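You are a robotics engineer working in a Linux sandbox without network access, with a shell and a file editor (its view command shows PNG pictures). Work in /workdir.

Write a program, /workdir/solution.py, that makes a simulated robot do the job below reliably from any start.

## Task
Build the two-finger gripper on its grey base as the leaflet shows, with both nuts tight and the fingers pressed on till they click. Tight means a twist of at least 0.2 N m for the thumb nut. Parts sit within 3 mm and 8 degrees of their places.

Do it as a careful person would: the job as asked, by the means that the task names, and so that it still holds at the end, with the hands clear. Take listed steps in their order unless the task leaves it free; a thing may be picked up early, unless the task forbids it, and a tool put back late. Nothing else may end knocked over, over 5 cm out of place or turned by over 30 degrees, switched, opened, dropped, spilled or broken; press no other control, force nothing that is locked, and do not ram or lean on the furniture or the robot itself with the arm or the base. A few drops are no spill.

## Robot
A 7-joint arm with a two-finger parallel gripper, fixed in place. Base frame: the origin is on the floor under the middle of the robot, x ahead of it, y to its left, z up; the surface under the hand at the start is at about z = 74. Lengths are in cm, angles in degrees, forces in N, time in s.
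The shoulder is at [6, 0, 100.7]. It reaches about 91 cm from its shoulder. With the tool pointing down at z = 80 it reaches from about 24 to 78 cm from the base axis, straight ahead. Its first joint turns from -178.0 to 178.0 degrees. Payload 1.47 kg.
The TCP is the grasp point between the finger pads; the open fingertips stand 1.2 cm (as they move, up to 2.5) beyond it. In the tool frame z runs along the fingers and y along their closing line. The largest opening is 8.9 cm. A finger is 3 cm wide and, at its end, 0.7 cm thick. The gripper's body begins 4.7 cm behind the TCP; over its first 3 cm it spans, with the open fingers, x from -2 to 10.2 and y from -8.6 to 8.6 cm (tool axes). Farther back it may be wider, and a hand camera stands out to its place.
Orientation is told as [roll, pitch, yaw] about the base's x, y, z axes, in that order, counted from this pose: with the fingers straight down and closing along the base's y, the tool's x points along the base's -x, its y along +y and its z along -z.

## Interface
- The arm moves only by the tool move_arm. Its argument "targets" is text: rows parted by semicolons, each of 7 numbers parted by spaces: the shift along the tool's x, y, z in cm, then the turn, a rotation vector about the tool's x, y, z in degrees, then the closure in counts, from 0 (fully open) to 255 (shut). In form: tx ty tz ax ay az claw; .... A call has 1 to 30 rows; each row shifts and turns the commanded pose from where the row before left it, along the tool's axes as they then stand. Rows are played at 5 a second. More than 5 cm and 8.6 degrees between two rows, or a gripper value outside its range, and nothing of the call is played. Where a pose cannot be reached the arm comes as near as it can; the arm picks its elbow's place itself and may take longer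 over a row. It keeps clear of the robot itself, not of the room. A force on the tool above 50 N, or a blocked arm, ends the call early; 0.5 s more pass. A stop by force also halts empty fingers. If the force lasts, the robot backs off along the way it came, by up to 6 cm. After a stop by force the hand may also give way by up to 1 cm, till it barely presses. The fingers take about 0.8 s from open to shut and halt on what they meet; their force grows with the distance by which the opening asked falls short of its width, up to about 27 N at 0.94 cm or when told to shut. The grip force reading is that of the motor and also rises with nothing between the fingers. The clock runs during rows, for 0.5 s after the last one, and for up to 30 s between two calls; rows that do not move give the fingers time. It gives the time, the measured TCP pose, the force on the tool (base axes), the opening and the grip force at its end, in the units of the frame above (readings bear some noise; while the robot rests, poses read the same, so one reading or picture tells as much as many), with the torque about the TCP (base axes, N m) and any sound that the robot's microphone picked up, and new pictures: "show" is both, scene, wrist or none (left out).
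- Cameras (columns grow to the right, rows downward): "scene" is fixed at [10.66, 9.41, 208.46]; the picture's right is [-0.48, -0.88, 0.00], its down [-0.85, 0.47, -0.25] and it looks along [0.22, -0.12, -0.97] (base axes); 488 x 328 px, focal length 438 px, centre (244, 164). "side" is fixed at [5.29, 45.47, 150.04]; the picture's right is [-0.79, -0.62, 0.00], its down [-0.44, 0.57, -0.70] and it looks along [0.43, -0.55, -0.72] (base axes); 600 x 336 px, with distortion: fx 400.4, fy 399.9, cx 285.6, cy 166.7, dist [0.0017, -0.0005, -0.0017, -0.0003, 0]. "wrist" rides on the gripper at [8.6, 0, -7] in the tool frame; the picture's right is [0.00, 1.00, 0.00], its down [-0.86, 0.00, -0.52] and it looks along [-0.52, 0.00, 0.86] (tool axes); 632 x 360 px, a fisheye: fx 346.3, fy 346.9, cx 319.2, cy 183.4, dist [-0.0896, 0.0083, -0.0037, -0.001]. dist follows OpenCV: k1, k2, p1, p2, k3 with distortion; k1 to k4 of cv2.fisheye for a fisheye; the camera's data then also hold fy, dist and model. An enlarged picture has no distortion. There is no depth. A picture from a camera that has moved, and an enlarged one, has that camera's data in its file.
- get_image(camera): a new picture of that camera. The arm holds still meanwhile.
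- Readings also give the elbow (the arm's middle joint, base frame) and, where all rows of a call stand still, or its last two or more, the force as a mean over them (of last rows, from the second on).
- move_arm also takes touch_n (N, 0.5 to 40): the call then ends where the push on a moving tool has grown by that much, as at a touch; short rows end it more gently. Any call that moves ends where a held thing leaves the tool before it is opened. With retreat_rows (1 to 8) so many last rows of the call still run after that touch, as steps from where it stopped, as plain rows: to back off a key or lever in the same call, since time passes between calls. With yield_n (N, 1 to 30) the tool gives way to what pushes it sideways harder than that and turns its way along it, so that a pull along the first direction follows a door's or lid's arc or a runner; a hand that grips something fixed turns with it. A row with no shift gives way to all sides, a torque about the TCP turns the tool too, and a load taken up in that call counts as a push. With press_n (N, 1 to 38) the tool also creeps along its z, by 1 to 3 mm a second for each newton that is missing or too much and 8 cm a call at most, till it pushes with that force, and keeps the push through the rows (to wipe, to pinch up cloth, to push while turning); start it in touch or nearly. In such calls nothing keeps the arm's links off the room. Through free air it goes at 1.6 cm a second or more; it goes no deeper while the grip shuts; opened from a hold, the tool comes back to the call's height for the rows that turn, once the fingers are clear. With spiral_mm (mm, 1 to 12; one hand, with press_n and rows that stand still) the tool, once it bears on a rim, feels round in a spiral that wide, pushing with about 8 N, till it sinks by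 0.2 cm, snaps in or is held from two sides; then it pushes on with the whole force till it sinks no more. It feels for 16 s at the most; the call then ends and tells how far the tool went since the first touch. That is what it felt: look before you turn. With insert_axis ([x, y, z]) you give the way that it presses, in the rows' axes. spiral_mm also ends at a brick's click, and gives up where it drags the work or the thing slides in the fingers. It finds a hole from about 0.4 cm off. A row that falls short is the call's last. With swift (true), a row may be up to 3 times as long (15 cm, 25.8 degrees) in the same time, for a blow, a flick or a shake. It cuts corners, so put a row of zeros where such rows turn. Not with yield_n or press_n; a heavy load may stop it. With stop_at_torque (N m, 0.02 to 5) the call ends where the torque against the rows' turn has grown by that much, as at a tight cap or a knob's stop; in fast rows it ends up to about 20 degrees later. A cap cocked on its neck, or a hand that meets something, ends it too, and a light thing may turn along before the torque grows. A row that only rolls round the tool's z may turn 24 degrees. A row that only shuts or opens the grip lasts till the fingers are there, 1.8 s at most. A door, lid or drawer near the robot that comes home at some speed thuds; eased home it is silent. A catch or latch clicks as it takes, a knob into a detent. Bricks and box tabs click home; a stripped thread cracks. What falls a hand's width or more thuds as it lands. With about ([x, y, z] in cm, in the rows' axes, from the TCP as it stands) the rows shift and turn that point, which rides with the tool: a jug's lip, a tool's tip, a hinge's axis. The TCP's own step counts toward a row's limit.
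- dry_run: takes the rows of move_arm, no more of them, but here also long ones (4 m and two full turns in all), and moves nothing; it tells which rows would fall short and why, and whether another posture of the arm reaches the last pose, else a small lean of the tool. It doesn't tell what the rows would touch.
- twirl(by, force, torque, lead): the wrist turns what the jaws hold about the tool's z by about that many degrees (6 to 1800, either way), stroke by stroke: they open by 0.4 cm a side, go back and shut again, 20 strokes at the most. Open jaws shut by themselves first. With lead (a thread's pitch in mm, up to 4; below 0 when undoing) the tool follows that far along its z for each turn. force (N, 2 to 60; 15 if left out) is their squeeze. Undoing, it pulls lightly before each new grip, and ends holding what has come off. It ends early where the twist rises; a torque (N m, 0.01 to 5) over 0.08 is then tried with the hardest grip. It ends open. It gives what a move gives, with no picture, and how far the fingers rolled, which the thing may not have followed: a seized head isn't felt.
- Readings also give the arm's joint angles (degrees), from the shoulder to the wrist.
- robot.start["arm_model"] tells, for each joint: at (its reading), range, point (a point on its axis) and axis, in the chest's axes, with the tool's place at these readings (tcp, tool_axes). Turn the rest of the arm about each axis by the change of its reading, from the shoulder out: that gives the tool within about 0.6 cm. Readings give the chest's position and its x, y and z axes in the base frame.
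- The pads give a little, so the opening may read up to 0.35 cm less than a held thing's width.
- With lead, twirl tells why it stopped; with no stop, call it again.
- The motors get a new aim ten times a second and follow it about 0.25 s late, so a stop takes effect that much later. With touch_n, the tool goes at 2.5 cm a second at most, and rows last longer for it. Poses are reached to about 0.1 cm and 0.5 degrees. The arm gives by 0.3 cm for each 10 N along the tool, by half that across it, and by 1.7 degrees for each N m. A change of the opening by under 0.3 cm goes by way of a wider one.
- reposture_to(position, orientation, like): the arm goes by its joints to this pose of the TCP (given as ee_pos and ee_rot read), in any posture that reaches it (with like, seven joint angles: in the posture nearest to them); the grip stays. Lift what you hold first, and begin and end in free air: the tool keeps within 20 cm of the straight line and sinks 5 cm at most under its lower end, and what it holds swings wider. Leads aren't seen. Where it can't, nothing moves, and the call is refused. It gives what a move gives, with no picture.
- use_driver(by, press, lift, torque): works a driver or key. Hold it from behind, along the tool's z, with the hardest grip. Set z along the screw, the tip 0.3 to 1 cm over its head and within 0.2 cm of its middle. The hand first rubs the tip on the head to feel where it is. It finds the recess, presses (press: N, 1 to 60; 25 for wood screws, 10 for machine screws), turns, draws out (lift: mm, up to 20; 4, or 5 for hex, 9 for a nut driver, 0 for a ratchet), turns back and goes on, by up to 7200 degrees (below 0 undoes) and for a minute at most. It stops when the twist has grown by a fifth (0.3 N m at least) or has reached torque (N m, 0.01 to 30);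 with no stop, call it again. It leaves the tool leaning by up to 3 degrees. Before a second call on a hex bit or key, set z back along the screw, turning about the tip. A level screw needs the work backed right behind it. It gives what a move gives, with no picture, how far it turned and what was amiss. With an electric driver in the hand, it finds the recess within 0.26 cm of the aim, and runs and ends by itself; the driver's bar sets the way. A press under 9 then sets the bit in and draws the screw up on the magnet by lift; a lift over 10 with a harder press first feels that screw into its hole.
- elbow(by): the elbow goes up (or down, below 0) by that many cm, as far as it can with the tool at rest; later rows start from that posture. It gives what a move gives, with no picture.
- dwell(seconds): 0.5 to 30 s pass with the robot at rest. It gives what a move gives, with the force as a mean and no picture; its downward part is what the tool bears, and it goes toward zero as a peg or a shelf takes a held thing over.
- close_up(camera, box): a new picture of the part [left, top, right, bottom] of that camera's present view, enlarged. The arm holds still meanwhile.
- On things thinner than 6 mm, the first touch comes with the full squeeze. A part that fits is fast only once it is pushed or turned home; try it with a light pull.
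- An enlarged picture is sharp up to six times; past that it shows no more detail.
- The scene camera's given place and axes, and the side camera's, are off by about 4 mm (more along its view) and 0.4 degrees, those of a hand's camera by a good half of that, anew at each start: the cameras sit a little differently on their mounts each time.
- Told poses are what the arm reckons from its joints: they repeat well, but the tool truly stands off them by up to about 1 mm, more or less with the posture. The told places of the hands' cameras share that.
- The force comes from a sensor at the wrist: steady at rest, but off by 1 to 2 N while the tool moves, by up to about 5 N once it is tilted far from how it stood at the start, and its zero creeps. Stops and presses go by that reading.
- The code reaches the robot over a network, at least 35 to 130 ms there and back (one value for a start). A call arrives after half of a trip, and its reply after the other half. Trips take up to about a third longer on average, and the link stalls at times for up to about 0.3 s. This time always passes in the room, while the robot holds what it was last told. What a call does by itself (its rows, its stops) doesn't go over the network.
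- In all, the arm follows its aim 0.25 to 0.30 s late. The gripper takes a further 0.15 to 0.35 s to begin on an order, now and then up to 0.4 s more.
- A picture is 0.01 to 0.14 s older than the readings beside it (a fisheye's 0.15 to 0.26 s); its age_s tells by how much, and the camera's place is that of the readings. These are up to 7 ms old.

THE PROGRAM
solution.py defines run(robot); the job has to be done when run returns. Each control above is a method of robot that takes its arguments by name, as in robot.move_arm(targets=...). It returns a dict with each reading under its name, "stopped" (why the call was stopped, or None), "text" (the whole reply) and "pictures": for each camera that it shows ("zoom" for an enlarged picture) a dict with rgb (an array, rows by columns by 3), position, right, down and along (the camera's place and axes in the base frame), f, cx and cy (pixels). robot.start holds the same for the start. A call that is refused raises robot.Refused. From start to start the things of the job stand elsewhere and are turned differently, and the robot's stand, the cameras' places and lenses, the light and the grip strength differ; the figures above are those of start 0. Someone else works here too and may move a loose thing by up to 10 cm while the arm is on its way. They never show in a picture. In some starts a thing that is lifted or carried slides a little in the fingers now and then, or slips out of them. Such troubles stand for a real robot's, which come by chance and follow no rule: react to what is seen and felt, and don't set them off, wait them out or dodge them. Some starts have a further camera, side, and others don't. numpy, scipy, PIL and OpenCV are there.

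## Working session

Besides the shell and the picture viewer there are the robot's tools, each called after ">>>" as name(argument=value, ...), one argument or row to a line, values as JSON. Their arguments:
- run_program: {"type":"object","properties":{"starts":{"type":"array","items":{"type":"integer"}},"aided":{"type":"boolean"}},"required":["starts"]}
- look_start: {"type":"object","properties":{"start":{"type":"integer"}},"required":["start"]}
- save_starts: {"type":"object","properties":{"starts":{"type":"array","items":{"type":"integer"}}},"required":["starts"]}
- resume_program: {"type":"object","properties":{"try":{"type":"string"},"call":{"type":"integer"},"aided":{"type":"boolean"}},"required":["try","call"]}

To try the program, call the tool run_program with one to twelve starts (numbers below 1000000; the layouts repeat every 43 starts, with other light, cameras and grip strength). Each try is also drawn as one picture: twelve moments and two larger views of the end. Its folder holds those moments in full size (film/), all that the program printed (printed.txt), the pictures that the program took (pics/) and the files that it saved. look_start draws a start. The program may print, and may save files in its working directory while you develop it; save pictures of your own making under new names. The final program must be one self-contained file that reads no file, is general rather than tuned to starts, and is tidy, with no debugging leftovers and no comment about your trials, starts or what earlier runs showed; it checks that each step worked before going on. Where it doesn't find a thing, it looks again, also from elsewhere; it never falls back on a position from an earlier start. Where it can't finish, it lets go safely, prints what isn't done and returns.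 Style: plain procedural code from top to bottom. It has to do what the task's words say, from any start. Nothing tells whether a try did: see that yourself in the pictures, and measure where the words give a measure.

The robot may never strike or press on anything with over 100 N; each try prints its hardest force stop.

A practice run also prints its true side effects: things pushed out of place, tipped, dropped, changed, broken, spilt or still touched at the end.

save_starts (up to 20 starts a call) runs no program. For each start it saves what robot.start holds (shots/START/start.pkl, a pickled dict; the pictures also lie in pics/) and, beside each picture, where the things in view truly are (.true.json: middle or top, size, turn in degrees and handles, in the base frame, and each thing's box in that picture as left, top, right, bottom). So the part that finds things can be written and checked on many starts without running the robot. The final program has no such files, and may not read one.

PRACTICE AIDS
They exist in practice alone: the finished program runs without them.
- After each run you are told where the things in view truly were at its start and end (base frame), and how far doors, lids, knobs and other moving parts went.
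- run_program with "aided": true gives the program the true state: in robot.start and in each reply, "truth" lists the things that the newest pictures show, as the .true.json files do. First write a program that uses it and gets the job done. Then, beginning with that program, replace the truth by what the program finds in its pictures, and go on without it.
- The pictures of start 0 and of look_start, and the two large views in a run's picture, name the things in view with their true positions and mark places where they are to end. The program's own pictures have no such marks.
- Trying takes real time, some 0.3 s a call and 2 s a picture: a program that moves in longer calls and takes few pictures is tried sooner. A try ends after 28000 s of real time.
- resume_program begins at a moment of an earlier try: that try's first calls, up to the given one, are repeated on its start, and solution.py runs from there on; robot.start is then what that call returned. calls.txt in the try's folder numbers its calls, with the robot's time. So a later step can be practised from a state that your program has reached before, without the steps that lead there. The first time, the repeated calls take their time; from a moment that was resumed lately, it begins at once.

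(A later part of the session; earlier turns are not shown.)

```bash
cd /workdir; cat src/00_head.py src/05_const.py src/10_geometry.py src/15_models.py
```

```text
"""Builds the two-finger gripper kit on its base, in the leaflet's order.

Every part is found by fitting a model of its edges to pictures from the wrist camera.
Lengths are in cm, angles in degrees, forces in N.
"""
import cv2
import numpy as np
from numpy.linalg import inv, norm
from scipy import ndimage
from scipy.optimize import least_squares
from scipy.spatial import ConvexHull
from scipy.spatial.transform import Rotation

DOWN = np.diag([-1.0, 1.0, -1.0])
SHOULDER = np.array([6.0, 0.0, 100.7])
HAND_LENGTH, WRIST_OFFSET, LONGEST_STRETCH = 24.7, 7.6, 64.2
OPEN = 8.88
TABLE_HEIGHT, STAND_HEIGHT, CELL = 74.0, 1.2, 0.25
STUD, POST = 5.6, -0.548

# Boxes (low corner, high corner) round one finger, from the middle of its pad's end, and round the hand's body.
FINGER = [((-1.5, 0, -2.1), (1.5, 0.7, 0)), ((-1.5, 0, -4.3), (1.5, 1.2, -2.1)),
          ((-1.7, 0, -5.2), (1.7, 1.7, -4.3)), ((-1.7, 0, -7.5), (1.7, 4.2, -5.2))]
BODY = [((-2.2, -5.5, -8), (2.2, 5.5, -4.7)), ((2.2, -3.5, -11), (10.4, 3.5, -4.7)),
        ((-5, -7, -20), (5, 7, -8)), ((-7, -7, -30), (7, 7, -20))]

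# Colours as log(red / green), log(blue / green).
TABLE, GREY, GOLD, RED, BLUE, BLACK = range(6)
TABLE_TINT = (-0.25, -0.19)
CHROMA = [(TABLE, -0.36, -0.24), (GREY, 0.02, -0.04), (GOLD, 0.2, -0.8), (GOLD, 0.45, -1.1), (GOLD, 0.0, -0.9),
          (RED, 1.1, 0.0), (BLUE, -0.45, 0.7)]
COLOUR = dict(base=GREY, spacer=GREY, motor=GREY, case=GREY, roller=GREY, pinion=GOLD, slide=GREY, cover=BLUE,
              nut=GOLD, finger=GOLD, sleeve=RED)
# The turn about its upright after which a thing looks the same; 0 for round things.
PERIOD = dict(base=180, spacer=0, motor=90, case=180, roller=0, pinion=90, slide=360, cover=180,
              nut=0, finger=360, sleeve=180)

COUNT = dict(spacer=2, motor=1, case=1, roller=2, pinion=1, slide=2, cover=1, nut=2, finger=2, sleeve=2)

# Where each kind of part belongs on the base (its twin sits half a turn round), in the leaflet's order:
# x, y, z, the height at which it meets the first thing on its way down, and the part that carries it.
SEATS = dict(spacer=(-STUD, 0, 0.95, 8.0, None), motor=(0, 0, 0.95, 1.65, None), case=(0, 0, 4.65, 8.0, None),
             roller=(-STUD, 0, 5.15, 8.0, None), pinion=(0, 0, 5.15, 6.45, "motor"),
             slide=(-1.257, 1.68, 5.15, 8.0, "pinion"), cover=(0, 0, 6.45, 8.35, None), nut=(-STUD, 0, 6.85, 8.0, None),
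             finger=(-1.257 + POST, 0.958, 7.0, 8.35, "slide"), sleeve=(-1.257 + POST, -0.007, 11.17, 13.2, "finger"))

# Grips on an upright part: x, y, the fingertips' height, the hand's turns, the width gripped, how much wider
# the fingers open for it, the most that the hand may lean sideways, and whether the part can be built in from it.
ANY, ACROSS, ALONG = range(0, 360, 15), (0, 180), (90, 270)
GRIPS = dict(
    spacer=[(0, 0, 2.0, ANY, 1.6, 1.3, 0, True)],
    motor=[(0, 0, 1.6, ACROSS + ALONG, 4.22, 1.3, 0, True)],
    case=[(x, 0, 0.35, ACROSS, 5.66, 1.3, 6, True) for x in (0, -1.5, 1.5)]
    + [(0, y, 0.75, ACROSS, 0.34, 1.3, 22, False) for y in (-2.66, 2.66)],
    roller=[(0, 0, 0.2, ANY, 1.86, 1.3, 0, True)],
    pinion=[(0, 0, 1.28, ANY, 1.7, 1.3, 0, True)],
    slide=[(POST - 0.6, 0.25, 1.9, ACROSS, 0.81, 1.3, 0, True), (0, 0.25, 0.2, ALONG, 7.35, 1.3, 0, False)]
    + [(x, 0.03, 0.2, ACROSS, 1.41, 1.3, 0, False) for x in (-1.5, 1.5)],
    cover=[(x, 0, -0.25, ACROSS, 5.71, 1.3, 0, True) for x in (0, -1.2, 1.2)]
    + [(x, 0, -0.8, ACROSS, 5.71, 1.3, 3, False) for x in (0, -1.2, 1.2)]
    + [(0, y, -0.25, ACROSS, 0.385, 0.38, 16, False) for y in (-2.66, 2.66)],
    nut=[(0, 0, 1.0, ANY, 2.55, 1.3, 0, True)],
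    finger=[(0, -0.965, 1.85, ACROSS, 1.61, 1.3, 0, True), (0, -0.6, 1.85, ALONG, 0.8, 1.3, 0, True)],
    sleeve=[(0, 0, 0.8, ACROSS, 2.3, 1.3, 0, True), (0, 0, 0.8, ALONG, 1.5, 1.3, 0, True)])

PITCHES, ROLLS = (0, 7, 14, 22, 30, 38), (0, -3, 3, -6, 6, -10, 10, -16, 16, -22, 22)

# Grips on a part that lies or leans anyhow: the point between the gripped faces, the turns (about the part's z,
# then x) that bring y square to them, and their length, distance apart and height.
ROUND, ENDWISE = [(yaw, 0) for yaw in range(0, 360, 30)], [(0, 90), (0, -90)]
FRONTWISE, SIDEWISE = [(0, 0), (180, 0)], [(90, 0), (270, 0)]
LOOSE_GRIPS = dict(
    spacer=[((0, 0, 1.85), ROUND, (0.4, 1.6, 3.7)), ((0, 0, 1.85), ENDWISE, (1.2, 3.7, 1.2))],
    motor=[((0, 0, 1.78), FRONTWISE + SIDEWISE, (3.2, 4.22, 3.55))],
    case=[((0, 0, 0.9), FRONTWISE, (14, 5.66, 1.79))] + [((0, y, 1.2), FRONTWISE, (14, 0.34, 1.2)) for y in (-2.66, 2.66)],
    roller=[((0, 0, 0.6), ROUND, (0.5, 1.86, 1.19)), ((0, 0, 0.6), ENDWISE, (1.4, 1.19, 1.4))],
    pinion=[((0, 0, 0.57), [(yaw + 15, 0) for yaw, _ in ROUND], (0.8, 2.75, 1.14)),
            ((0, 0, 1.72), ROUND, (0.5, 1.7, 1.1)), ((0, 0, 1.15), ENDWISE, (1.2, 2.29, 1.2))],
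    slide=[((0, 0.25, 0.55), SIDEWISE, (0.96, 7.35, 1.11)), ((0, 0.03, 0.55), FRONTWISE, (7, 1.41, 1.11)),
           ((0, 0.25, 0.55), ENDWISE, (7.3, 1.11, 0.96)), ((POST, 0.25, 2.5), FRONTWISE, (0.8, 0.81, 1.3))],
    cover=[((0, 0, 0.2), FRONTWISE, (13.6, 5.71, 0.4))],
    nut=[((0, 0, 1.8), ROUND, (0.5, 2.55, 1.2)), ((0, 0, 1.2), ENDWISE, (1.2, 2.4, 1.2))],
    finger=[((0, -0.965, 3.2), FRONTWISE, (0.8, 1.61, 6)), ((0, -0.965, 3.9), SIDEWISE, (1.6, 0.8, 4.6)),
            ((0, 0.88, 0.8), SIDEWISE, (1.66, 1.91, 1.6)), ((0, 0.8, 0.8), ENDWISE, (1.9, 1.61, 1.7))],
    sleeve=[((0, 0, 1.15), FRONTWISE, (1.2, 2.3, 2.2)), ((0, 0, 1.15), SIDEWISE, (2.0, 1.5, 2.2)),
            ((0, 0, 1.2), ENDWISE, (1.2, 2.39, 2.0))])
LOOSE_PITCHES = (-30, -22, -12, 0, 15, 30, 45, 60)
LEAST_PITCH, MOST_PITCH, REGRIP_COST = -31, 65, 50

# The sides on which a fallen part may come to lie, and the parts that have no up or down.
LEFT, RIGHT, FRONT, BACK, TOP = (-1, 0, 0), (1, 0, 0), (0, -1, 0), (0, 1, 0), (0, 0, 1)
SIDES = dict(spacer=[RIGHT], motor=[RIGHT], case=[RIGHT, TOP], roller=[RIGHT], pinion=[(1, 0.27, 0), TOP],
             slide=[FRONT, BACK], cover=[], nut=[RIGHT, TOP], finger=[LEFT, RIGHT, FRONT, BACK], sleeve=[RIGHT, BACK, TOP])
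REVERSIBLE = ("spacer", "roller", "cover")
THREAD_LENGTH, TIGHT = 0.8, 0.2

state = {}
random = np.random.default_rng(0)


class Trouble(Exception):
    """A step has failed."""


# ---------------------------------------------------------------- poses

def pose(position=(0, 0, 0), rotation=None):
    T = np.eye(4)
    T[:3, 3] = position
    if rotation is not None:
        T[:3, :3] = rotation
    return T


def turn(x=0.0, y=0.0, z=0.0):
    return Rotation.from_rotvec([x, y, z], degrees=True).as_matrix()


def flat(x, y, z, yaw=0.0):
    return pose((x, y, z), turn(z=yaw))


def raised(T, by):
    return pose((0, 0, by)) @ T


def apply(T, points):
    return np.asarray(points, float) @ T[:3, :3].T + T[:3, 3]


def wrap(angle, period=360.0):
    return (angle + period / 2) % period - period / 2


def yaw_of(T):
    return np.degrees(np.arctan2(T[1, 0] - T[0, 1], T[0, 0] + T[1, 1]))


def tilt_of(T):
    return np.degrees(np.arccos(np.clip(T[2, 2], -1, 1)))


def rotvec(R):
    return Rotation.from_matrix(R[:3, :3]).as_rotvec(degrees=True)


def nudge(T, step, pivot):
    """T shifted by step[:3] and turned by step[3:] (degrees) about the point pivot."""
    R = turn(*step[3:])
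    return pose(pivot + step[:3] - R @ pivot, R) @ T


def grid(xs, ys):
    return np.array([(x, y) for x in xs for y in ys], float)


# ---------------------------------------------------------------- meshes

def box_corners(box):
    return np.array([(box[i][0], box[j][1], box[k][2]) for i, j, k in np.ndindex(2, 2, 2)])


def circle(r, x=0.0, y=0.0, n=28):
    a = (np.arange(n) + 0.5) * 2 * np.pi / n
    r = r / np.cos(np.pi / n)
    return np.c_[x + r * np.cos(a), y + r * np.sin(a)]


def oblong(w, h, cut=0.0, x=0.0, y=0.0):
    quarter = [(w / 2, h / 2 - cut), (w / 2 - cut, h / 2)] if cut else [(w / 2, h / 2)]
    half = quarter + [(-a, b) for a, b in quarter[::-1]]
    return np.array(half + [(-a, -b) for a, b in half]) + (x, y)


def mirrored(right, x=0.0):
    return np.array(list(right) + [(-a, b) for a, b in right[::-1]]) + (x, 0)


def inset(outline, by):
    along = np.roll(outline, -1, 0) - outline
    after = along[:, ::-1] * (-1, 1) / norm(along, axis=1)[:, None]
    before = np.roll(after, 1, 0)
    return outline + by * (after + before) / (1 + (after * before).sum(1))[:, None]


def prism(outline, z0, z1, bevel=0.0, holes=(), hole_bevel=0.0):
    """Faces (each a list of loops) of an upright prism whose upper edges are bevelled."""
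    faces, bottom, top = [], [], []
    for loop, cut in [(outline, bevel)] + [(h[::-1], hole_bevel) for h in holes]:
        levels = [(z0, 0), (z1 - cut, 0), (z1, cut)] if cut else [(z0, 0), (z1, 0)]
        rings = [np.c_[inset(loop, by), np.full(len(loop), z)] for z, by in levels]
        for a, b in zip(rings, rings[1:]):
            faces += [[np.array([a[i - 1], a[i], b[i], b[i - 1]])] for i in range(len(loop))]
        bottom.append(rings[0][::-1])
        top.append(rings[-1])
    return faces + [bottom, top]


def mesh(spacing, *solids):
    """Face data for hiding, the corners of each solid, the centre of mass, and edge points with their two faces' normals."""
    normals, corners, starts, ends, owner, pieces, edges = [], [], [], [], [], [], {}
    for number, solid in enumerate(solids):
        first = len(starts)
        for loops in solid:
            n = np.cross(loops[0], np.roll(loops[0], -1, 0)).sum(0)
            n = n / norm(n)
            for loop in loops:
                for a, b in zip(loop, np.roll(loop, -1, 0)):
                    starts.append(a)
                    ends.append(b)
                    owner.append(len(normals))
                    edges.setdefault((number, *sorted([tuple(a), tuple(b)])), []).append(n)
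            normals.append(n)
            corners.append(loops[0][0])
        pieces.append(np.unique(starts[first:], axis=0))
    samples = []
    for (_, a, b), (n1, n2) in edges.items():
        a, b = np.array(a), np.array(b)
        length = norm(b - a)
        count = max(1, int(length / spacing))
        for t in (np.arange(count) + 0.5) / count:
            samples.append([*(a + t * (b - a)), *((b - a) / length), *n1, *n2, length / count / spacing])
    s = np.array(samples)
    low, high = np.min(starts, 0), np.max(starts, 0)
    centre = np.average([piece.mean(0) for piece in pieces], 0, [ConvexHull(piece).volume for piece in pieces])
    return dict(normals=np.array(normals), corners=np.array(corners), starts=np.array(starts),
                ends=np.array(ends), owner=np.array(owner), pieces=pieces, low=low, high=high,
                middle=(low + high) / 2, centre=centre, radius=norm(high - low) / 2, templates={},
                points=s[:, :3], along=s[:, 3:6], n1=s[:, 6:9], n2=s[:, 9:12], share=s[:, 12])


def hidden(points, eye, shape, T):
    """Which of the points the shape at pose T hides from the eye."""
    inverse = inv(T)
    eye = apply(inverse, eye)
    rays = apply(inverse, points) - eye
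    with np.errstate(divide="ignore", invalid="ignore"):
        t = np.sort([(shape["low"] - eye) / rays, (shape["high"] - eye) / rays], 0)
    near = np.flatnonzero((t[0].max(1) < t[1].min(1)) & (t[0].max(1) < 1) & (t[1].min(1) > 0))
    result = np.zeros(len(points), bool)
    height = ((shape["corners"] - eye) * shape["normals"]).sum(1)
    front = height < 0
    if not len(near) or not front.any():
        return result
    rays = rays[near]
    axes = np.linalg.svd((shape["middle"] - eye)[None])[2]
    use = front[shape["owner"]]
    p, a, b = [((v @ axes[1:].T) / (v @ axes[0])[:, None]).astype(np.float32)
               for v in (rays, shape["starts"][use] - eye, shape["ends"][use] - eye)]
    slope = (b[:, 0] - a[:, 0]) / (b[:, 1] - a[:, 1] + 1e-12)
    cross = ((a[:, 1] > p[:, 1:]) != (b[:, 1] > p[:, 1:])) & (p[:, :1] < a[:, 0] + (p[:, 1:] - a[:, 1]) * slope)
    first = np.flatnonzero(np.diff(shape["owner"][use], prepend=-1))
    inside = np.logical_xor.reduceat(cross, first, axis=1)
    behind = rays @ shape["normals"][front].T < height[front] - 0.01
    result[near] = (inside & behind).any(1)
    return result


# ---------------------------------------------------------------- the kit

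def make_shapes():
    """The things' shapes, each standing on its own origin."""
    sides, quarters = (-1, 1), grid((-1, 1), (-1, 1))
    stud_holes = [circle(0.425, STUD * s) for s in sides]
    tooth = np.array([0.946 - 0.154j, 1.156 - 0.149j, 1.403 - 0.053j])
    gear = (np.exp(1j * np.pi / 6 * np.arange(12))[:, None] * np.r_[tooth, tooth[::-1].conj()]).ravel()
    rack = [((k + 0.5) * np.pi / 5 + x, y) for k in range(6)
            for x, y in ((-0.222, -0.232), (-0.06, -0.68), (0.06, -0.68), (0.222, -0.232))]
    base = [prism(oblong(15.58, 8.38, 0.79), 0, 0.95, 0, [circle(0.46, *q * (6.42, 3.0)) for q in quarters]),
            prism(oblong(5.2, 5.2, 0.39), 0.95, 1.65, 0, [oblong(4.3, 4.3, 0.2)]),
            *[prism(circle(0.397, STUD * s, 0, 20), 0.95, 8.0, 0.065) for s in sides]]

    def case(z):
        return [prism(oblong(14.04, 4.98), z, z + 0.5, 0, [circle(0.785)] + stud_holes),
                *[prism(oblong(14.04, 0.34, 0, 0, 2.66 * s), z, z + 1.79) for s in sides]]

    def cover(z):
        slots = [oblong(6.6, 1.08, 0, 0, 1.93 * s) for s in sides]
        return [prism(oblong(14.0, 5.71, 0.2), z, z + 0.4, 0, [circle(0.886)] + stud_holes + slots)]

    return dict(
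        base=mesh(0.2, *base), case=mesh(0.2, *case(0)), cover=mesh(0.2, *cover(0)),
        base_to_case=mesh(0.2, *base, *case(SEATS["case"][2])),
        base_to_cover=mesh(0.2, *base, *case(SEATS["case"][2]), *cover(SEATS["cover"][2])),
        spacer=mesh(0.1, prism(circle(0.8), 0, 3.7, 0.05, [circle(0.43)], 0.1)),
        motor=mesh(0.1, prism(oblong(4.22, 4.22, 0.4), 0, 0.64), prism(oblong(4.21, 4.21, 0.54), 0.64, 2.75),
                   prism(oblong(4.22, 4.22, 0.4), 2.75, 3.55, 0.06),
                   *[prism(circle(0.234, *q * 1.555, 16), 3.55, 3.552, 0, [circle(0.136, *q * 1.555, 12)])
                     for q in quarters],
                   prism(circle(0.6), 3.55, 4.0), prism(oblong(0.8, 0.8), 4.0, 5.49, 0.1)),
        roller=mesh(0.1, prism(circle(0.93), 0, 1.19, 0.05, [circle(0.43)], 0.1)),
        pinion=mesh(0.1, prism(np.c_[gear.real, gear.imag], 0, 1.14),
                    prism(circle(0.85), 1.14, 2.29, 0.1, [oblong(0.846, 0.846)])),
        slide=mesh(0.1, prism(mirrored(rack + [(rack[-1][0], 0.73)]), 0, 1.11),
                   prism(mirrored([(0.795, -0.175), (0.795, 0.73)], POST), 1.11, 1.78),
                   prism(mirrored([(0.404, -0.156), (0.6, 0.655)], POST), 1.78, 3.2, 0.105)),
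        nut=mesh(0.1, prism(circle(0.88), 0, 1.2), prism(circle(1.26), 1.2, 2.4, 0, [circle(0.43)], 0.065)),
        finger=mesh(0.1, prism(mirrored([(0.4, -1.77), (0.955, 0.05), (0.955, 1.716)]), 0, 1.61, 0,
                               [mirrored([(0.412, 0.542), (0.641, 1.403)])]),
                    prism(mirrored([(0.4, -1.77), (0.4, -0.16)]), 1.61, 6.2, 0.12)),
        sleeve=mesh(0.1, prism(oblong(1.5, 2.3, 0.15), 0, 2.39, 0.15), prism(oblong(0.86, 1.67), -0.002, 0)))


SHAPES = make_shapes()


def settled(kind, side):
    """The pose in which a part comes to rest at height 0 after falling on that side."""
    faces = ConvexHull(SHAPES[kind]["starts"]).equations
    for _ in range(5):
        face = faces[np.argmin(faces[:, :3] @ side / (faces @ np.r_[SHAPES[kind]["centre"], 1]))]
        side = face[:3]
    return pose((0, 0, -face[3]), Rotation.align_vectors([(0, 0, -1)], [side])[0].as_matrix())


def toppling(kind, up, way):
    """The tilts at which a part that rests with this side up topples towards and away from the way."""
    points = SHAPES[kind]["starts"] - SHAPES[kind]["centre"]
    depths = -points @ up
    support = points[depths > depths.max() - 0.03] @ way
    return np.degrees(np.arctan2([support.max(), -support.min()], depths.max())).clip(5, 60)


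def flipped(axis, pivot):
    """Half a turn round one of a part's axes, laid through the pivot."""
    return nudge(np.eye(4), 180 * np.eye(6)[3 + axis], pivot)


def twins(kind):
    """The motions after which a part's outline is as before."""
    turns = [flat(0, 0, 0, yaw) for yaw in range(0, 360, 30 if kind == "pinion" else PERIOD[kind] or 180)]
    return turns + [flipped(1, SHAPES[kind]["middle"]) @ T for T in turns if kind in REVERSIBLE]
```

```bash
cd /workdir; cat src/20_arm.py src/30_vision.py src/35_search.py
```

```text
# ---------------------------------------------------------------- moving the arm

def note(reply):
    rotation = Rotation.from_euler("xyz", reply["ee_rot"], degrees=True).as_matrix() @ DOWN
    state.update(tool=pose(reply["ee_pos"], rotation), joints=reply["joint angles"], width=reply["width"],
                 twist=reply["ft_torque"][2], heard=state.get("heard", "") + str(reply.get("heard", "")))
    return reply


def facing(yaw, pitch=0.0, roll=0.0):
    """The tool's axes: pitch leans the fingers to the camera's side, roll to the side of its y."""
    return turn(z=yaw) @ DOWN @ turn(x=-roll) @ turn(y=pitch)


def bearing(point):
    return np.degrees(np.arctan2(point[1] - SHOULDER[1], point[0] - SHOULDER[0]))


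def wrist_place(T):
    return T[:3, 3] - HAND_LENGTH * T[:3, 2]


def wrist_roll(T):
    """About what the last joint reads at the tool pose T, with the elbow up."""
    return wrap(bearing(wrist_place(T)) + 180 - yaw_of(T[:3, :3] @ DOWN))


def stretch(T):
    """The distance from shoulder to wrist that the tool pose T calls for."""
    v = wrist_place(T) - SHOULDER
    along = v @ T[:3, 2]
    return np.hypot(along, norm(v - along * T[:3, 2]) - WRIST_OFFSET)


def fingertips(width):
    """How far beyond the TCP the fingers end at this opening."""
    return np.sqrt(5.5 ** 2 - (width / 2 - 0.9) ** 2) - 2.96


def hand_boxes(width):
    """The hand's boxes in the tool frame, each as its eight corners."""
    tip = np.array([0, width / 2, fingertips(width)])
    boxes = [(np.array(box) + tip) * (1, side, 1) for box in FINGER for side in (-1, 1)] + BODY
    return np.array([box_corners(box) for box in boxes])


def play(rows, **options):
    for first in range(0, len(rows), 30):
        text = "; ".join(" ".join(f"{v:.4f}" for v in row) + f" {state['claw']}" for row in rows[first:first + 30])
        reply = note(state["robot"].move_arm(targets=text, **options))
        if reply["stopped"]:
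            break
    return reply


def go(goal, step=3.0, **options):
    """In a straight line to the tool pose goal. Returns the last reply."""
    start = state["aim"]
    shift, by = goal[:3, 3] - start[:3, 3], rotvec(inv(start) @ goal)
    count = int(max(1, np.ceil(norm(shift) / step), np.ceil(norm(by) / 6)))
    rows = [[*(shift / count @ start[:3, :3] @ turn(*by * i / count)), *by / count] for i in range(count)]
    reply = play(rows + [[0] * 6] * 2, **options)
    state["aim"] = pose(state["tool"][:3, 3], goal[:3, :3]) if reply["stopped"] else goal
    return reply


def arm_pose(joints):
    """The tool pose at these joint angles."""
    model, T = state["arm"], state["chest"]
    for angle, zero, point, axis in zip(joints, model["at"], model["point"], model["axis"]):
        R = turn(*np.multiply(axis, angle - zero))
        T = T @ pose(point - R @ point, R)
    return T @ pose(model["tcp"], np.transpose(model["tool_axes"]))


def posture_for(T):
    """Joint angles that give the tool pose with the elbow up."""
    def errors(joints):
        there = arm_pose(joints)
        return np.r_[there[:3, 3] - T[:3, 3], 0.3 * rotvec(inv(there) @ T), 0.01 * joints[2], 0.003 * joints[4]]

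    return least_squares(errors, [bearing(wrist_place(T)), 10, 0, 110, 0, 70, wrist_roll(T)], max_nfev=25).x


def travel(goal, detours=2):
    """By the joints to a tool pose in free air, by higher stops where need be. Tells whether the tool got there."""
    posture = posture_for(goal)
    path = [arm_pose(joints) for joints in np.linspace(state["joints"], posture, 11)]
    if detours and not is_clear(path):
        stop = above(pose((path[0] + path[-1])[:3, 3] / 2, path[5][:3, :3]), 3)
        return travel(stop, detours - 1) and travel(goal, detours - 1)
    angles = Rotation.from_matrix(goal[:3, :3] @ DOWN).as_euler("xyz", degrees=True)
    try:
        reply = note(state["robot"].reposture_to(position=goal[:3, 3].tolist(), orientation=angles.tolist(),
                                                 like=posture.tolist()))
    except state["robot"].Refused:
        return False
    arrived = not reply["stopped"] and norm(state["tool"][:3, 3] - goal[:3, 3]) < 1
    state["aim"] = goal if arrived else state["tool"]
    return arrived


def claw_for(width):
    return int(np.clip(round((OPEN - width) / 0.035), 0, 255))


def set_opening(width):
    state["claw"] = claw_for(width)
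    play([[0] * 6] * 2)


# ---------------------------------------------------------------- seeing

def told_camera(picture):
    axes = np.c_[picture["right"], picture["down"], picture["along"]]
    return pose(picture["position"], Rotation.from_matrix(axes).as_matrix())


def project(view, points):
    p = apply(inv(view["camera"]), points)
    return view["f"] * p[..., :2] / np.maximum(p[..., 2:], 0.5) + view["centre"]


def pixel_values(image, pixels):
    """The image's values at the pixels, those of its border for pixels outside."""
    column = np.clip(pixels[..., 0] + 0.5, 0, image.shape[-1] - 1).astype(int)
    return image[np.clip(pixels[..., 1] + 0.5, 0, image.shape[-2] - 1).astype(int), column]


def colour_classes(rgb):
    """Each pixel's colour class, after taking out the cast that the table shows."""
    smooth = np.log(cv2.GaussianBlur(rgb.astype(np.float32), (0, 0), 1.2) + 5)
    red, blue = smooth[..., 0] - smooth[..., 1], smooth[..., 2] - smooth[..., 1]
    dark = smooth.max(2) < np.median(smooth[..., 1]) - 1.3
    greenish = (red < -0.08) & (abs(blue - TABLE_TINT[1]) < 0.2) & ~dark
    if greenish.mean() > 0.15:
        red += TABLE_TINT[0] - np.median(red[greenish])
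        blue += TABLE_TINT[1] - np.median(blue[greenish])
    nearest = np.argmin([(red - a) ** 2 + (blue - b) ** 2 for _, a, b in CHROMA], 0)
    classes = np.array([c[0] for c in CHROMA], np.uint8)[nearest]
    classes[dark] = BLACK
    return classes


def make_view(picture, tool, width):
    """A pinhole picture with its camera, gradients, colour classes and the part that the hand leaves clear."""
    image = cv2.GaussianBlur(np.sqrt(picture["rgb"].astype(np.float32) + 12), (0, 0), 1.0)
    gx, gy = cv2.Sobel(image, -1, 1, 0) / 8, cv2.Sobel(image, -1, 0, 1) / 8
    noise = max(float(np.median(np.sqrt((gx ** 2 + gy ** 2).sum(2) / 2))), 0.012)
    view = dict(told=told_camera(picture), camera=told_camera(picture) @ state["correction"], f=picture["f"],
                centre=np.array([picture["cx"], picture["cy"]]) - 0.5, colour=colour_classes(picture["rgb"]),
                gx=np.int16(16 * gx / noise), gy=np.int16(16 * gy / noise))
    blocked = np.pad(np.zeros(np.array(image.shape[:2]) - 2, np.uint8), 1, constant_values=1)
    for corners in hand_boxes(width)[:-len(BODY)]:
        cv2.fillConvexPoly(blocked, cv2.convexHull(project(view, apply(tool, corners)).astype(np.int32)), 1)
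    view["clear"] = cv2.dilate(blocked, np.ones((7, 7))) == 0
    return view


def shoot(point, radius):
    """An enlarged view from the wrist camera of what lies within the radius of the point."""
    lens = state["lens"]
    ray = apply(inv(state["tool"] @ state["mount"]), point)
    angle = np.arctan2(norm(ray[:2]), ray[2])
    pixel = ray[:2] / (norm(ray[:2]) + 1e-9) * lens["f"] * angle * (1 + lens["dist"][0] * angle ** 2)
    size = np.array(lens["rgb"].shape[1::-1])
    half = int(np.clip(lens["f"] * np.arctan(radius / norm(ray)), 60, size.min() / 2))
    x, y = np.clip(pixel + (lens["cx"], lens["cy"]), half, size - half).astype(int).tolist()
    reply = state["robot"].close_up(camera="wrist", box=[x - half, y - half, x + half, y + half])
    return make_view(reply["pictures"]["zoom"], state["tool"], state["width"])


def visible_edges(shape, eye):
    """Indices of the shape's edge points that show from the eye (given in the shape's frame)."""
    to_eye = eye - shape["points"]
    face1, face2 = (to_eye * shape["n1"]).sum(1) > 0, (to_eye * shape["n2"]).sum(1) > 0
    crease = (shape["n1"] * shape["n2"]).sum(1) < 0.88
    keep = np.flatnonzero((face1 != face2) | (face1 & crease))
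    return keep[~hidden(shape["points"][keep], eye, shape, np.eye(4))]


def edge_points(view, shape, T, others=()):
    """Of the shape's edges in view: pixels, normals, weights, and how a nudge moves them along the normals."""
    eye = view["camera"][:3, 3]
    keep = visible_edges(shape, apply(inv(T), eye))
    keep = keep[pixel_values(view["clear"], project(view, apply(T, shape["points"][keep])))]
    for kind, at in others:
        keep = keep[~hidden(apply(T, shape["points"][keep]), eye, SHAPES[kind], at)]
    points = apply(T, shape["points"][keep])
    pixels = project(view, points)
    by_shift = np.stack([project(view, points + d) - pixels for d in np.eye(3) * 1e-3], 2) * 1e3
    along = np.einsum("nij,nj->ni", by_shift, shape["along"][keep] @ T[:3, :3].T)
    length = norm(along, axis=1) + 1e-9
    normals = along[:, ::-1] * (1, -1) / length[:, None]
    slopes = np.einsum("ni,nij->nj", normals, by_shift)
    slopes = np.c_[slopes, np.radians(np.cross(points - apply(T, shape["middle"]), slopes))]
    return pixels, normals, shape["share"][keep] * length * norm(points - eye, axis=1) / view["f"], slopes


def edge_profiles(view, pixels, normals, reach):
    """Along each normal, pixel by pixel: the exact offsets of the picture's edges and their strengths (0 to 1)."""
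    offsets = np.arange(-reach - 1, reach + 2.0)
    along = normals[:, ::-1] * (1, -1)
    gx = gy = 0
    for side in (-1.5, 0, 1.5):
        at = ((pixels + side * along)[:, None] + offsets[:, None] * normals[:, None]).astype(np.float32)
        gx = gx + cv2.remap(view["gx"], at, None, cv2.INTER_LINEAR) / 48
        gy = gy + cv2.remap(view["gy"], at, None, cv2.INTER_LINEAR) / 48
    nx, ny = normals[:, 0, None, None], normals[:, 1, None, None]
    across, lengthwise = norm(gx * nx + gy * ny, axis=2), norm(gx * ny - gy * nx, axis=2)
    left, mid, right = across[:, :-2], across[:, 1:-1], across[:, 2:]
    peak = (mid > left) & (mid >= right) & (mid > 1.7 * lengthwise[:, 1:-1])
    where = offsets[1:-1] + peak * 0.5 * (right - left) / np.maximum(2 * mid - left - right, 1e-6)
    return where, peak * mid ** 4 / (mid ** 4 + 3.5 ** 4)


def nearest_edges(where, strength, expected, sigma):
    votes = strength * np.exp(-0.5 * ((where - expected[:, None]) / sigma) ** 2)
    rows, best = np.arange(len(where)), votes.argmax(1)
    return where[rows, best], votes[rows, best]


def best_step(slopes, weights, strength, moved, width):
    """The step that brings most edge points onto edges, by sampling ever more narrowly."""
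    reach = strength.shape[1] // 2
    distance = np.minimum(ndimage.distance_transform_edt(strength < 0.5, sampling=(99, 1)), 99)
    distance[:, [0, -1]] = 99
    rows, steps = np.arange(len(slopes)), np.zeros((1, 6))
    for narrow in (1, 0.5, 0.3, 0.18, 0.1, 0.06):
        steps = np.r_[steps, steps[random.integers(len(steps), size=700)] + random.normal(0, width * narrow, (700, 6))]
        votes = np.exp(-0.5 * (distance / max(1.2, 0.1 * reach * narrow)) ** 2)
        columns = np.clip(steps @ slopes.T + reach + 0.5, 0, 2 * reach).astype(int)
        scores = votes[rows, columns] @ weights / weights.sum() - 0.004 * ((moved + steps) ** 2).sum(1)
        steps = steps[np.argsort(-scores)[:int(5 + 30 * narrow)]]
    return steps[0]


def fit(kind, T, views, spread, others=(), axes=np.eye(3)):
    """The pose, within about the spread (three shifts, three turns) of T, at which the views show the thing.

    Also returns the share of its edges that the views bear out there.
    """
    shape, basis, moved = SHAPES[kind], np.kron(np.eye(2), axes) * spread, np.zeros(6)
    for width in (1.0, 0.3, 0, 0):
        seen = [(view, *edge_points(view, shape, T, others)) for view in views]
        seen = [s for s in seen if len(s[1]) > 5]
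        if not seen:
            return T, 0.0
        weights, slopes = np.concatenate([s[3] for s in seen]), np.concatenate([s[4] for s in seen]) @ basis
        reach = int(np.clip(3 * width * np.percentile(norm(slopes, axis=1), 80), 6, 90))
        where, strength = np.concatenate([edge_profiles(*s[:3], reach) for s in seen], 1)
        step = best_step(slopes, weights, strength, moved, width) if width else np.zeros(6)
        for sigma in (2.0, 1.5, 1.2):
            offsets, votes = nearest_edges(where, strength, slopes @ step, sigma)
            pull = slopes.T * (votes * weights * 150 / max(weights.sum(), 40))
            step = np.linalg.solve(pull @ slopes + np.eye(6), pull @ offsets - moved)
        T, moved = nudge(T, basis @ step, apply(T, shape["middle"])), moved + step
    return T, votes @ weights / weights.sum()


def edge_distances(view, colour):
    """For eight directions: how many pixels away the nearest such edge is that borders on the colour."""
    if colour not in view:
        gx, gy = np.float32(view["gx"]), np.float32(view["gy"])
        xx, yy, xy = (gx * gx).sum(2), (gy * gy).sum(2), (gx * gy).sum(2)
        angle, size = 0.5 * np.arctan2(2 * xy, xx - yy), np.sqrt(xx + yy)
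        edges = cv2.Canny(np.int16(size * np.cos(angle)), np.int16(size * np.sin(angle)), 50, 80, L2gradient=True)
        edges = (edges > 0) & (cv2.dilate(np.uint8(view["colour"] == colour), np.ones((7, 7))) > 0)
        view[colour] = np.vstack([
            cv2.distanceTransform(np.uint8(~edges | (abs(wrap(angle - k * np.pi / 8, np.pi)) > 0.4)), cv2.DIST_L2, 3)
            for k in range(8)]).clip(0, 255).astype(np.uint8)
    return view[colour]


def templates(shape, directions):
    """For each direction to the eye: 60 of the edge points that show, and the edges' directions there."""
    keys, index = np.unique(np.round(3 * directions).astype(int) @ (1, 7, 49), return_inverse=True)
    for number, key in enumerate(keys):
        if key not in shape["templates"]:
            direction = np.round(3 * directions[np.argmax(index == number)])
            direction /= norm(direction)
            keep = visible_edges(shape, shape["middle"] + (25 + shape["radius"]) * direction)
            total = np.cumsum(shape["share"][keep] * norm(np.cross(shape["along"][keep], direction), axis=1))
            keep = keep[np.searchsorted(total, (np.arange(60) + 0.5) / 60 * total[-1])]
            shape["templates"][key] = np.float32([shape["points"][keep] - shape["middle"], shape["along"][keep]])
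    return np.array([shape["templates"][key] for key in keys]), index


def template_scores(kind, rotations, middles, view, tolerance):
    """For the thing at each of the middles, turned so: the sum of its edge points' matches, and their number."""
    to_camera = inv(view["camera"])
    ahead, turns = np.float32(apply(to_camera, middles)), np.float32(to_camera[:3, :3] @ rotations)
    table, index = templates(SHAPES[kind], ((-ahead / norm(ahead, axis=1)[:, None])[:, None] @ turns)[:, 0])
    turns = np.swapaxes(turns, -1, -2).copy()
    points, along = table[index, 0] @ turns + ahead[:, None], table[index, 1] @ turns
    rays = points[..., :2] / points[..., 2:]
    along = along[..., :2] - rays * along[..., 2:]
    height, width = view["clear"].shape
    pixels = np.clip(rays * view["f"] + np.float32(view["centre"] + 0.5), 0, (width - 1, height - 1)).astype(int)
    band = np.round(np.arctan2(-along[..., 0], along[..., 1]) * 8 / np.pi).astype(int) % 8
    clear = view["clear"][pixels[..., 1], pixels[..., 0]]
    miss = edge_distances(view, COLOUR[kind])[band * height + pixels[..., 1], pixels[..., 0]]
    miss = miss * points[..., 2] / (view["f"] * tolerance)
    return (clear / (1 + miss ** 2)).sum(1), clear.sum(1)


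def plausible(kind, middles, view):
    """Whether the view has each place in sight, and whether it shows the thing's colour there, amid the table's."""
    pixels = project(view, middles)
    scale = view["f"] / norm(view["camera"][:3, 3] - middles.mean(0))
    near, round_about = int(1.6 * scale) + 1, int(2 * (SHAPES[kind]["radius"] + 1.5) * scale)
    coloured = cv2.blur(np.float32(view["colour"] == COLOUR[kind]), (near, near)) > 0.08
    amid_table = cv2.blur(np.float32(view["colour"] == TABLE), (round_about, round_about)) > 0.25
    return pixel_values(view["clear"], pixels), pixel_values(coloured & amid_table, pixels)


def colour_share(kind, T, views):
    """How well the views' colours suit the thing: its own along its upper edges, the table's round it."""
    shape, inside, outside = SHAPES[kind], [], []
    for view in views:
        eye = view["camera"][:3, 3]
        keep = visible_edges(shape, apply(inv(T), eye))
        keep = keep[np.maximum(shape["n1"][keep] @ T[2, :3], shape["n2"][keep] @ T[2, :3]) > 0.45]
        pixels = project(view, apply(T, shape["points"][keep]))
        coloured = cv2.dilate(np.uint8(view["colour"] == COLOUR[kind]), np.ones((7, 7)))
        inside += list(pixel_values(coloured, pixels)[pixel_values(view["clear"], pixels)])
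        pixels, angles = project(view, apply(T, shape["starts"])), np.arange(40) * np.pi / 20
        ways = np.c_[np.cos(angles), np.sin(angles)]
        pixels = pixels[(ways @ pixels.T).argmax(1)] + ways * (3 + 0.3 * view["f"] / norm(eye - T[:3, 3]))
        outside += list((pixel_values(view["colour"], pixels) == TABLE)[pixel_values(view["clear"], pixels)])
    return np.mean(inside) * min(1, 0.4 + np.mean(outside)) if inside and outside else 0.0


def search(kind, views, rest, centre, extent, count):
    """The likeliest poses of a thing that rests as given within the extent of the centre: (score, pose), best first."""
    shape = SHAPES[kind]
    tolerance = 0.12 + 0.03 * shape["radius"]
    steps = np.arange(-extent, extent, 1.5 * tolerance)
    places = grid(steps, steps)
    places = places[norm(places, axis=1) < extent] + centre[:2]
    middles = np.c_[places, np.full(len(places), apply(rest, shape["middle"])[2])]
    in_sight, likely = np.swapaxes([plausible(kind, middles, view) for view in views], 0, 1)
    keep = (in_sight & likely).sum(0) > 0.5 * in_sight.sum(0)
    middles, in_sight = middles[keep], in_sight[:, keep]
    arm = norm(((shape["starts"] - shape["middle"]) @ rest[:3, :3].T)[:, :2], axis=1).max()
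    period = PERIOD[kind] if tilt_of(rest) % 180 < 1 else 360
    yaws = np.linspace(0, period, int(np.radians(period) * arm / (2 * tolerance)) + 1, endpoint=False)
    hits, counts = np.zeros((2, len(middles), len(yaws)))
    for view, use in zip(views, in_sight):
        for j, yaw in enumerate(yaws if use.any() else ()):
            hit, number = template_scores(kind, turn(z=yaw) @ rest[:3, :3], middles[use], view, tolerance)
            hits[use, j] += hit
            counts[use, j] += number
    scores, found = hits / np.maximum(counts + 4, 44), []
    while len(found) < count and scores.size and scores.max() > 0.3:
        i, j = np.unravel_index(scores.argmax(), scores.shape)
        T = pose(middles[i], turn(z=yaws[j]) @ rest[:3, :3]) @ pose(-shape["middle"])
        showing = [view for view, use in zip(views, in_sight) if use[i]]
        T, share = fit(kind, T, showing, [0.4, 0.4, 0.1, 0, 0, bool(period) * 60 * tolerance / arm])
        if kind == "cover" and share > 0.3:
            aslant, better = fit(kind, T, showing, [0.3, 0.3, 0.4, 8, 3, 1], axes=T[:3, :3])
            T, share = (aslant, better) if better > share + 0.06 and tilt_of(aslant) > 2.5 else (T, share)
        found.append((share * colour_share(kind, T, showing), T))
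        near = norm(middles - middles[i], axis=1) < 0.35 * shape["radius"] + 0.5
        scores[np.ix_(near, abs(wrap(yaws - yaws[j], period or 360)) < 20)] = 0
    return sorted(found, key=lambda item: -item[0])


def unexplained(view, things):
    """The view without the edges that belong to these things."""
    known = np.zeros(view["clear"].shape, np.uint8)
    for number, (kind, T) in enumerate(things):
        scale = view["f"] / norm(view["camera"][:3, 3] - T[:3, 3])
        pixels, normals = edge_points(view, SHAPES[kind], T, things[:number] + things[number + 1:])[:2]
        along = normals[:, ::-1] * (0.12 * scale, -0.12 * scale)
        cv2.polylines(known, np.int32(np.stack([pixels - along, pixels + along], 1) + 0.5), False, 1, 4)
    keep = known == 0
    return dict({key: view[key] for key in ("camera", "f", "centre", "colour")}, clear=view["clear"] & keep,
                gx=view["gx"] * keep[..., None], gy=view["gy"] * keep[..., None])


def likely_middles(kind, views, places, count):
    """A draw from the places, favouring those round which all views show edges and the thing's colour."""
    weights = np.ones(len(places))
    for view in views:
        edges = np.float32(edge_distances(view, COLOUR[kind]).reshape(8, *view["clear"].shape).min(0) == 0)
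        spread = 0.4 * SHAPES[kind]["radius"] * view["f"] / norm(view["camera"][:3, 3] - places.mean(0))
        density = cv2.GaussianBlur(np.pad(edges[1:-1, 1:-1], 1), (0, 0), spread)
        weights *= pixel_values(density, project(view, places)) + 1e-4
    return places[random.choice(len(places), count, p=weights / weights.sum())]


def sunk_share(shape, rotations, middles, floor):
    """For the thing at each of the middles, turned so: how much of it would lie below the floor, a map of heights."""
    points = shape["points"][::len(shape["points"]) // 16] - shape["middle"]
    points = points @ np.swapaxes(rotations, -1, -2) + middles[:, None]
    return (points[..., 2] < pixel_values(floor, to_cells(points)) - 0.3).mean(1)


def evolve(kind, views, places, floor):
    """The poses, at first drawn at random round the places and then bettered, that match the views best."""
    shape, middles = SHAPES[kind], likely_middles(kind, views, places, 40000)
    leans = random.normal(0, 1, (len(middles), 3)) * random.choice([15, 50, 120], (len(middles), 1)) * (1, 1, 0)
    rotations = (Rotation.from_rotvec(leans, degrees=True)
                 * Rotation.from_rotvec(random.uniform(0, 2 * np.pi, (len(middles), 1)) * (0, 0, 1)))
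    for keep, step in ((600, 0.6), (400, 0.45), (250, 0.35), (150, 0.25), (80, 0.18), (40, 0.12), (8, 0.1)):
        tolerance, turns = step * (0.4 + 0.08 * shape["radius"]), rotations.as_matrix()
        hits, counts = np.sum([template_scores(kind, turns, middles, view, tolerance) for view in views], 0)
        scores = (hits / (counts + 15 * len(views)) - sunk_share(shape, turns, middles, floor)).reshape(-1, 40)
        best = (40 * np.arange(len(scores)) + scores.argmax(1))[np.argsort(-scores.max(1))[:keep]]
        moves = (random.normal(0, 0.7 * step, (keep, 40, 6)) * (np.arange(40) > 0)[:, None]).reshape(-1, 6)
        middles = middles[np.repeat(best, 40)] + moves[:, :3]
        rotations = Rotation.from_rotvec(moves[:, 3:] / shape["radius"] ** 0.7) * rotations[np.repeat(best, 40)]
    return [pose(*at) @ pose(-shape["middle"]) for at in zip(middles[::40], rotations[::40].as_matrix())]


def best_of(found):
    return max(found, key=lambda item: item[0], default=(0, None))


def hunt(kind, views, point, extent):
    """The likeliest pose of a part that leans or lies anyhow near the point, among the known things: (score, pose)."""
    shape, things = SHAPES[kind], assembly() + state["loose"]
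    masked = [unexplained(view, things) for view in views]
    floor = table_level() + cv2.erode(np.minimum(height_map(), 14), np.ones((5, 5)))

    def refined(T):
        T = fit(kind, T, views, [0.2] * 3 + [14 / shape["radius"]] * 3, things)[0]
        own, whole = [sum(edge_points(view, shape, T, others)[2].sum() for view in group)
                      for group, others in ((masked, things), (views, ()))]
        sunk = sunk_share(shape, T[:3, :3], middle_of(kind, T)[None], floor)[0]
        return fit(kind, T, masked, [0.01] * 6, things)[1] * min(1, 2.5 * own / (whole + 1)) - sunk, T

    places = point + random.uniform(-extent, extent, (200000, 3))
    beneath = pixel_values(cv2.dilate(floor, np.ones((int(shape["radius"] / CELL),) * 2)), to_cells(places))
    places[:, 2] = random.uniform(pixel_values(floor, to_cells(places)), beneath + shape["radius"] + 1)
    score, T = best_of(map(refined, evolve(kind, masked, places, floor)))
    places = middle_of(kind, T) + random.normal(0, 0.2 * shape["radius"], (20000, 3))
    score, T = best_of([(score, T), *map(refined, evolve(kind, masked, places, floor))])
    pivots = [shape["middle"]] + [piece.mean(0) for piece in shape["pieces"][:2]]
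    score, T = best_of([(score, T)] + [refined(T @ flipped(axis, pivot)) for pivot in pivots for axis in range(3)])
    return score, T @ flipped(1, shape["middle"]) if kind in REVERSIBLE and tilt_of(T) > 90 else T
```

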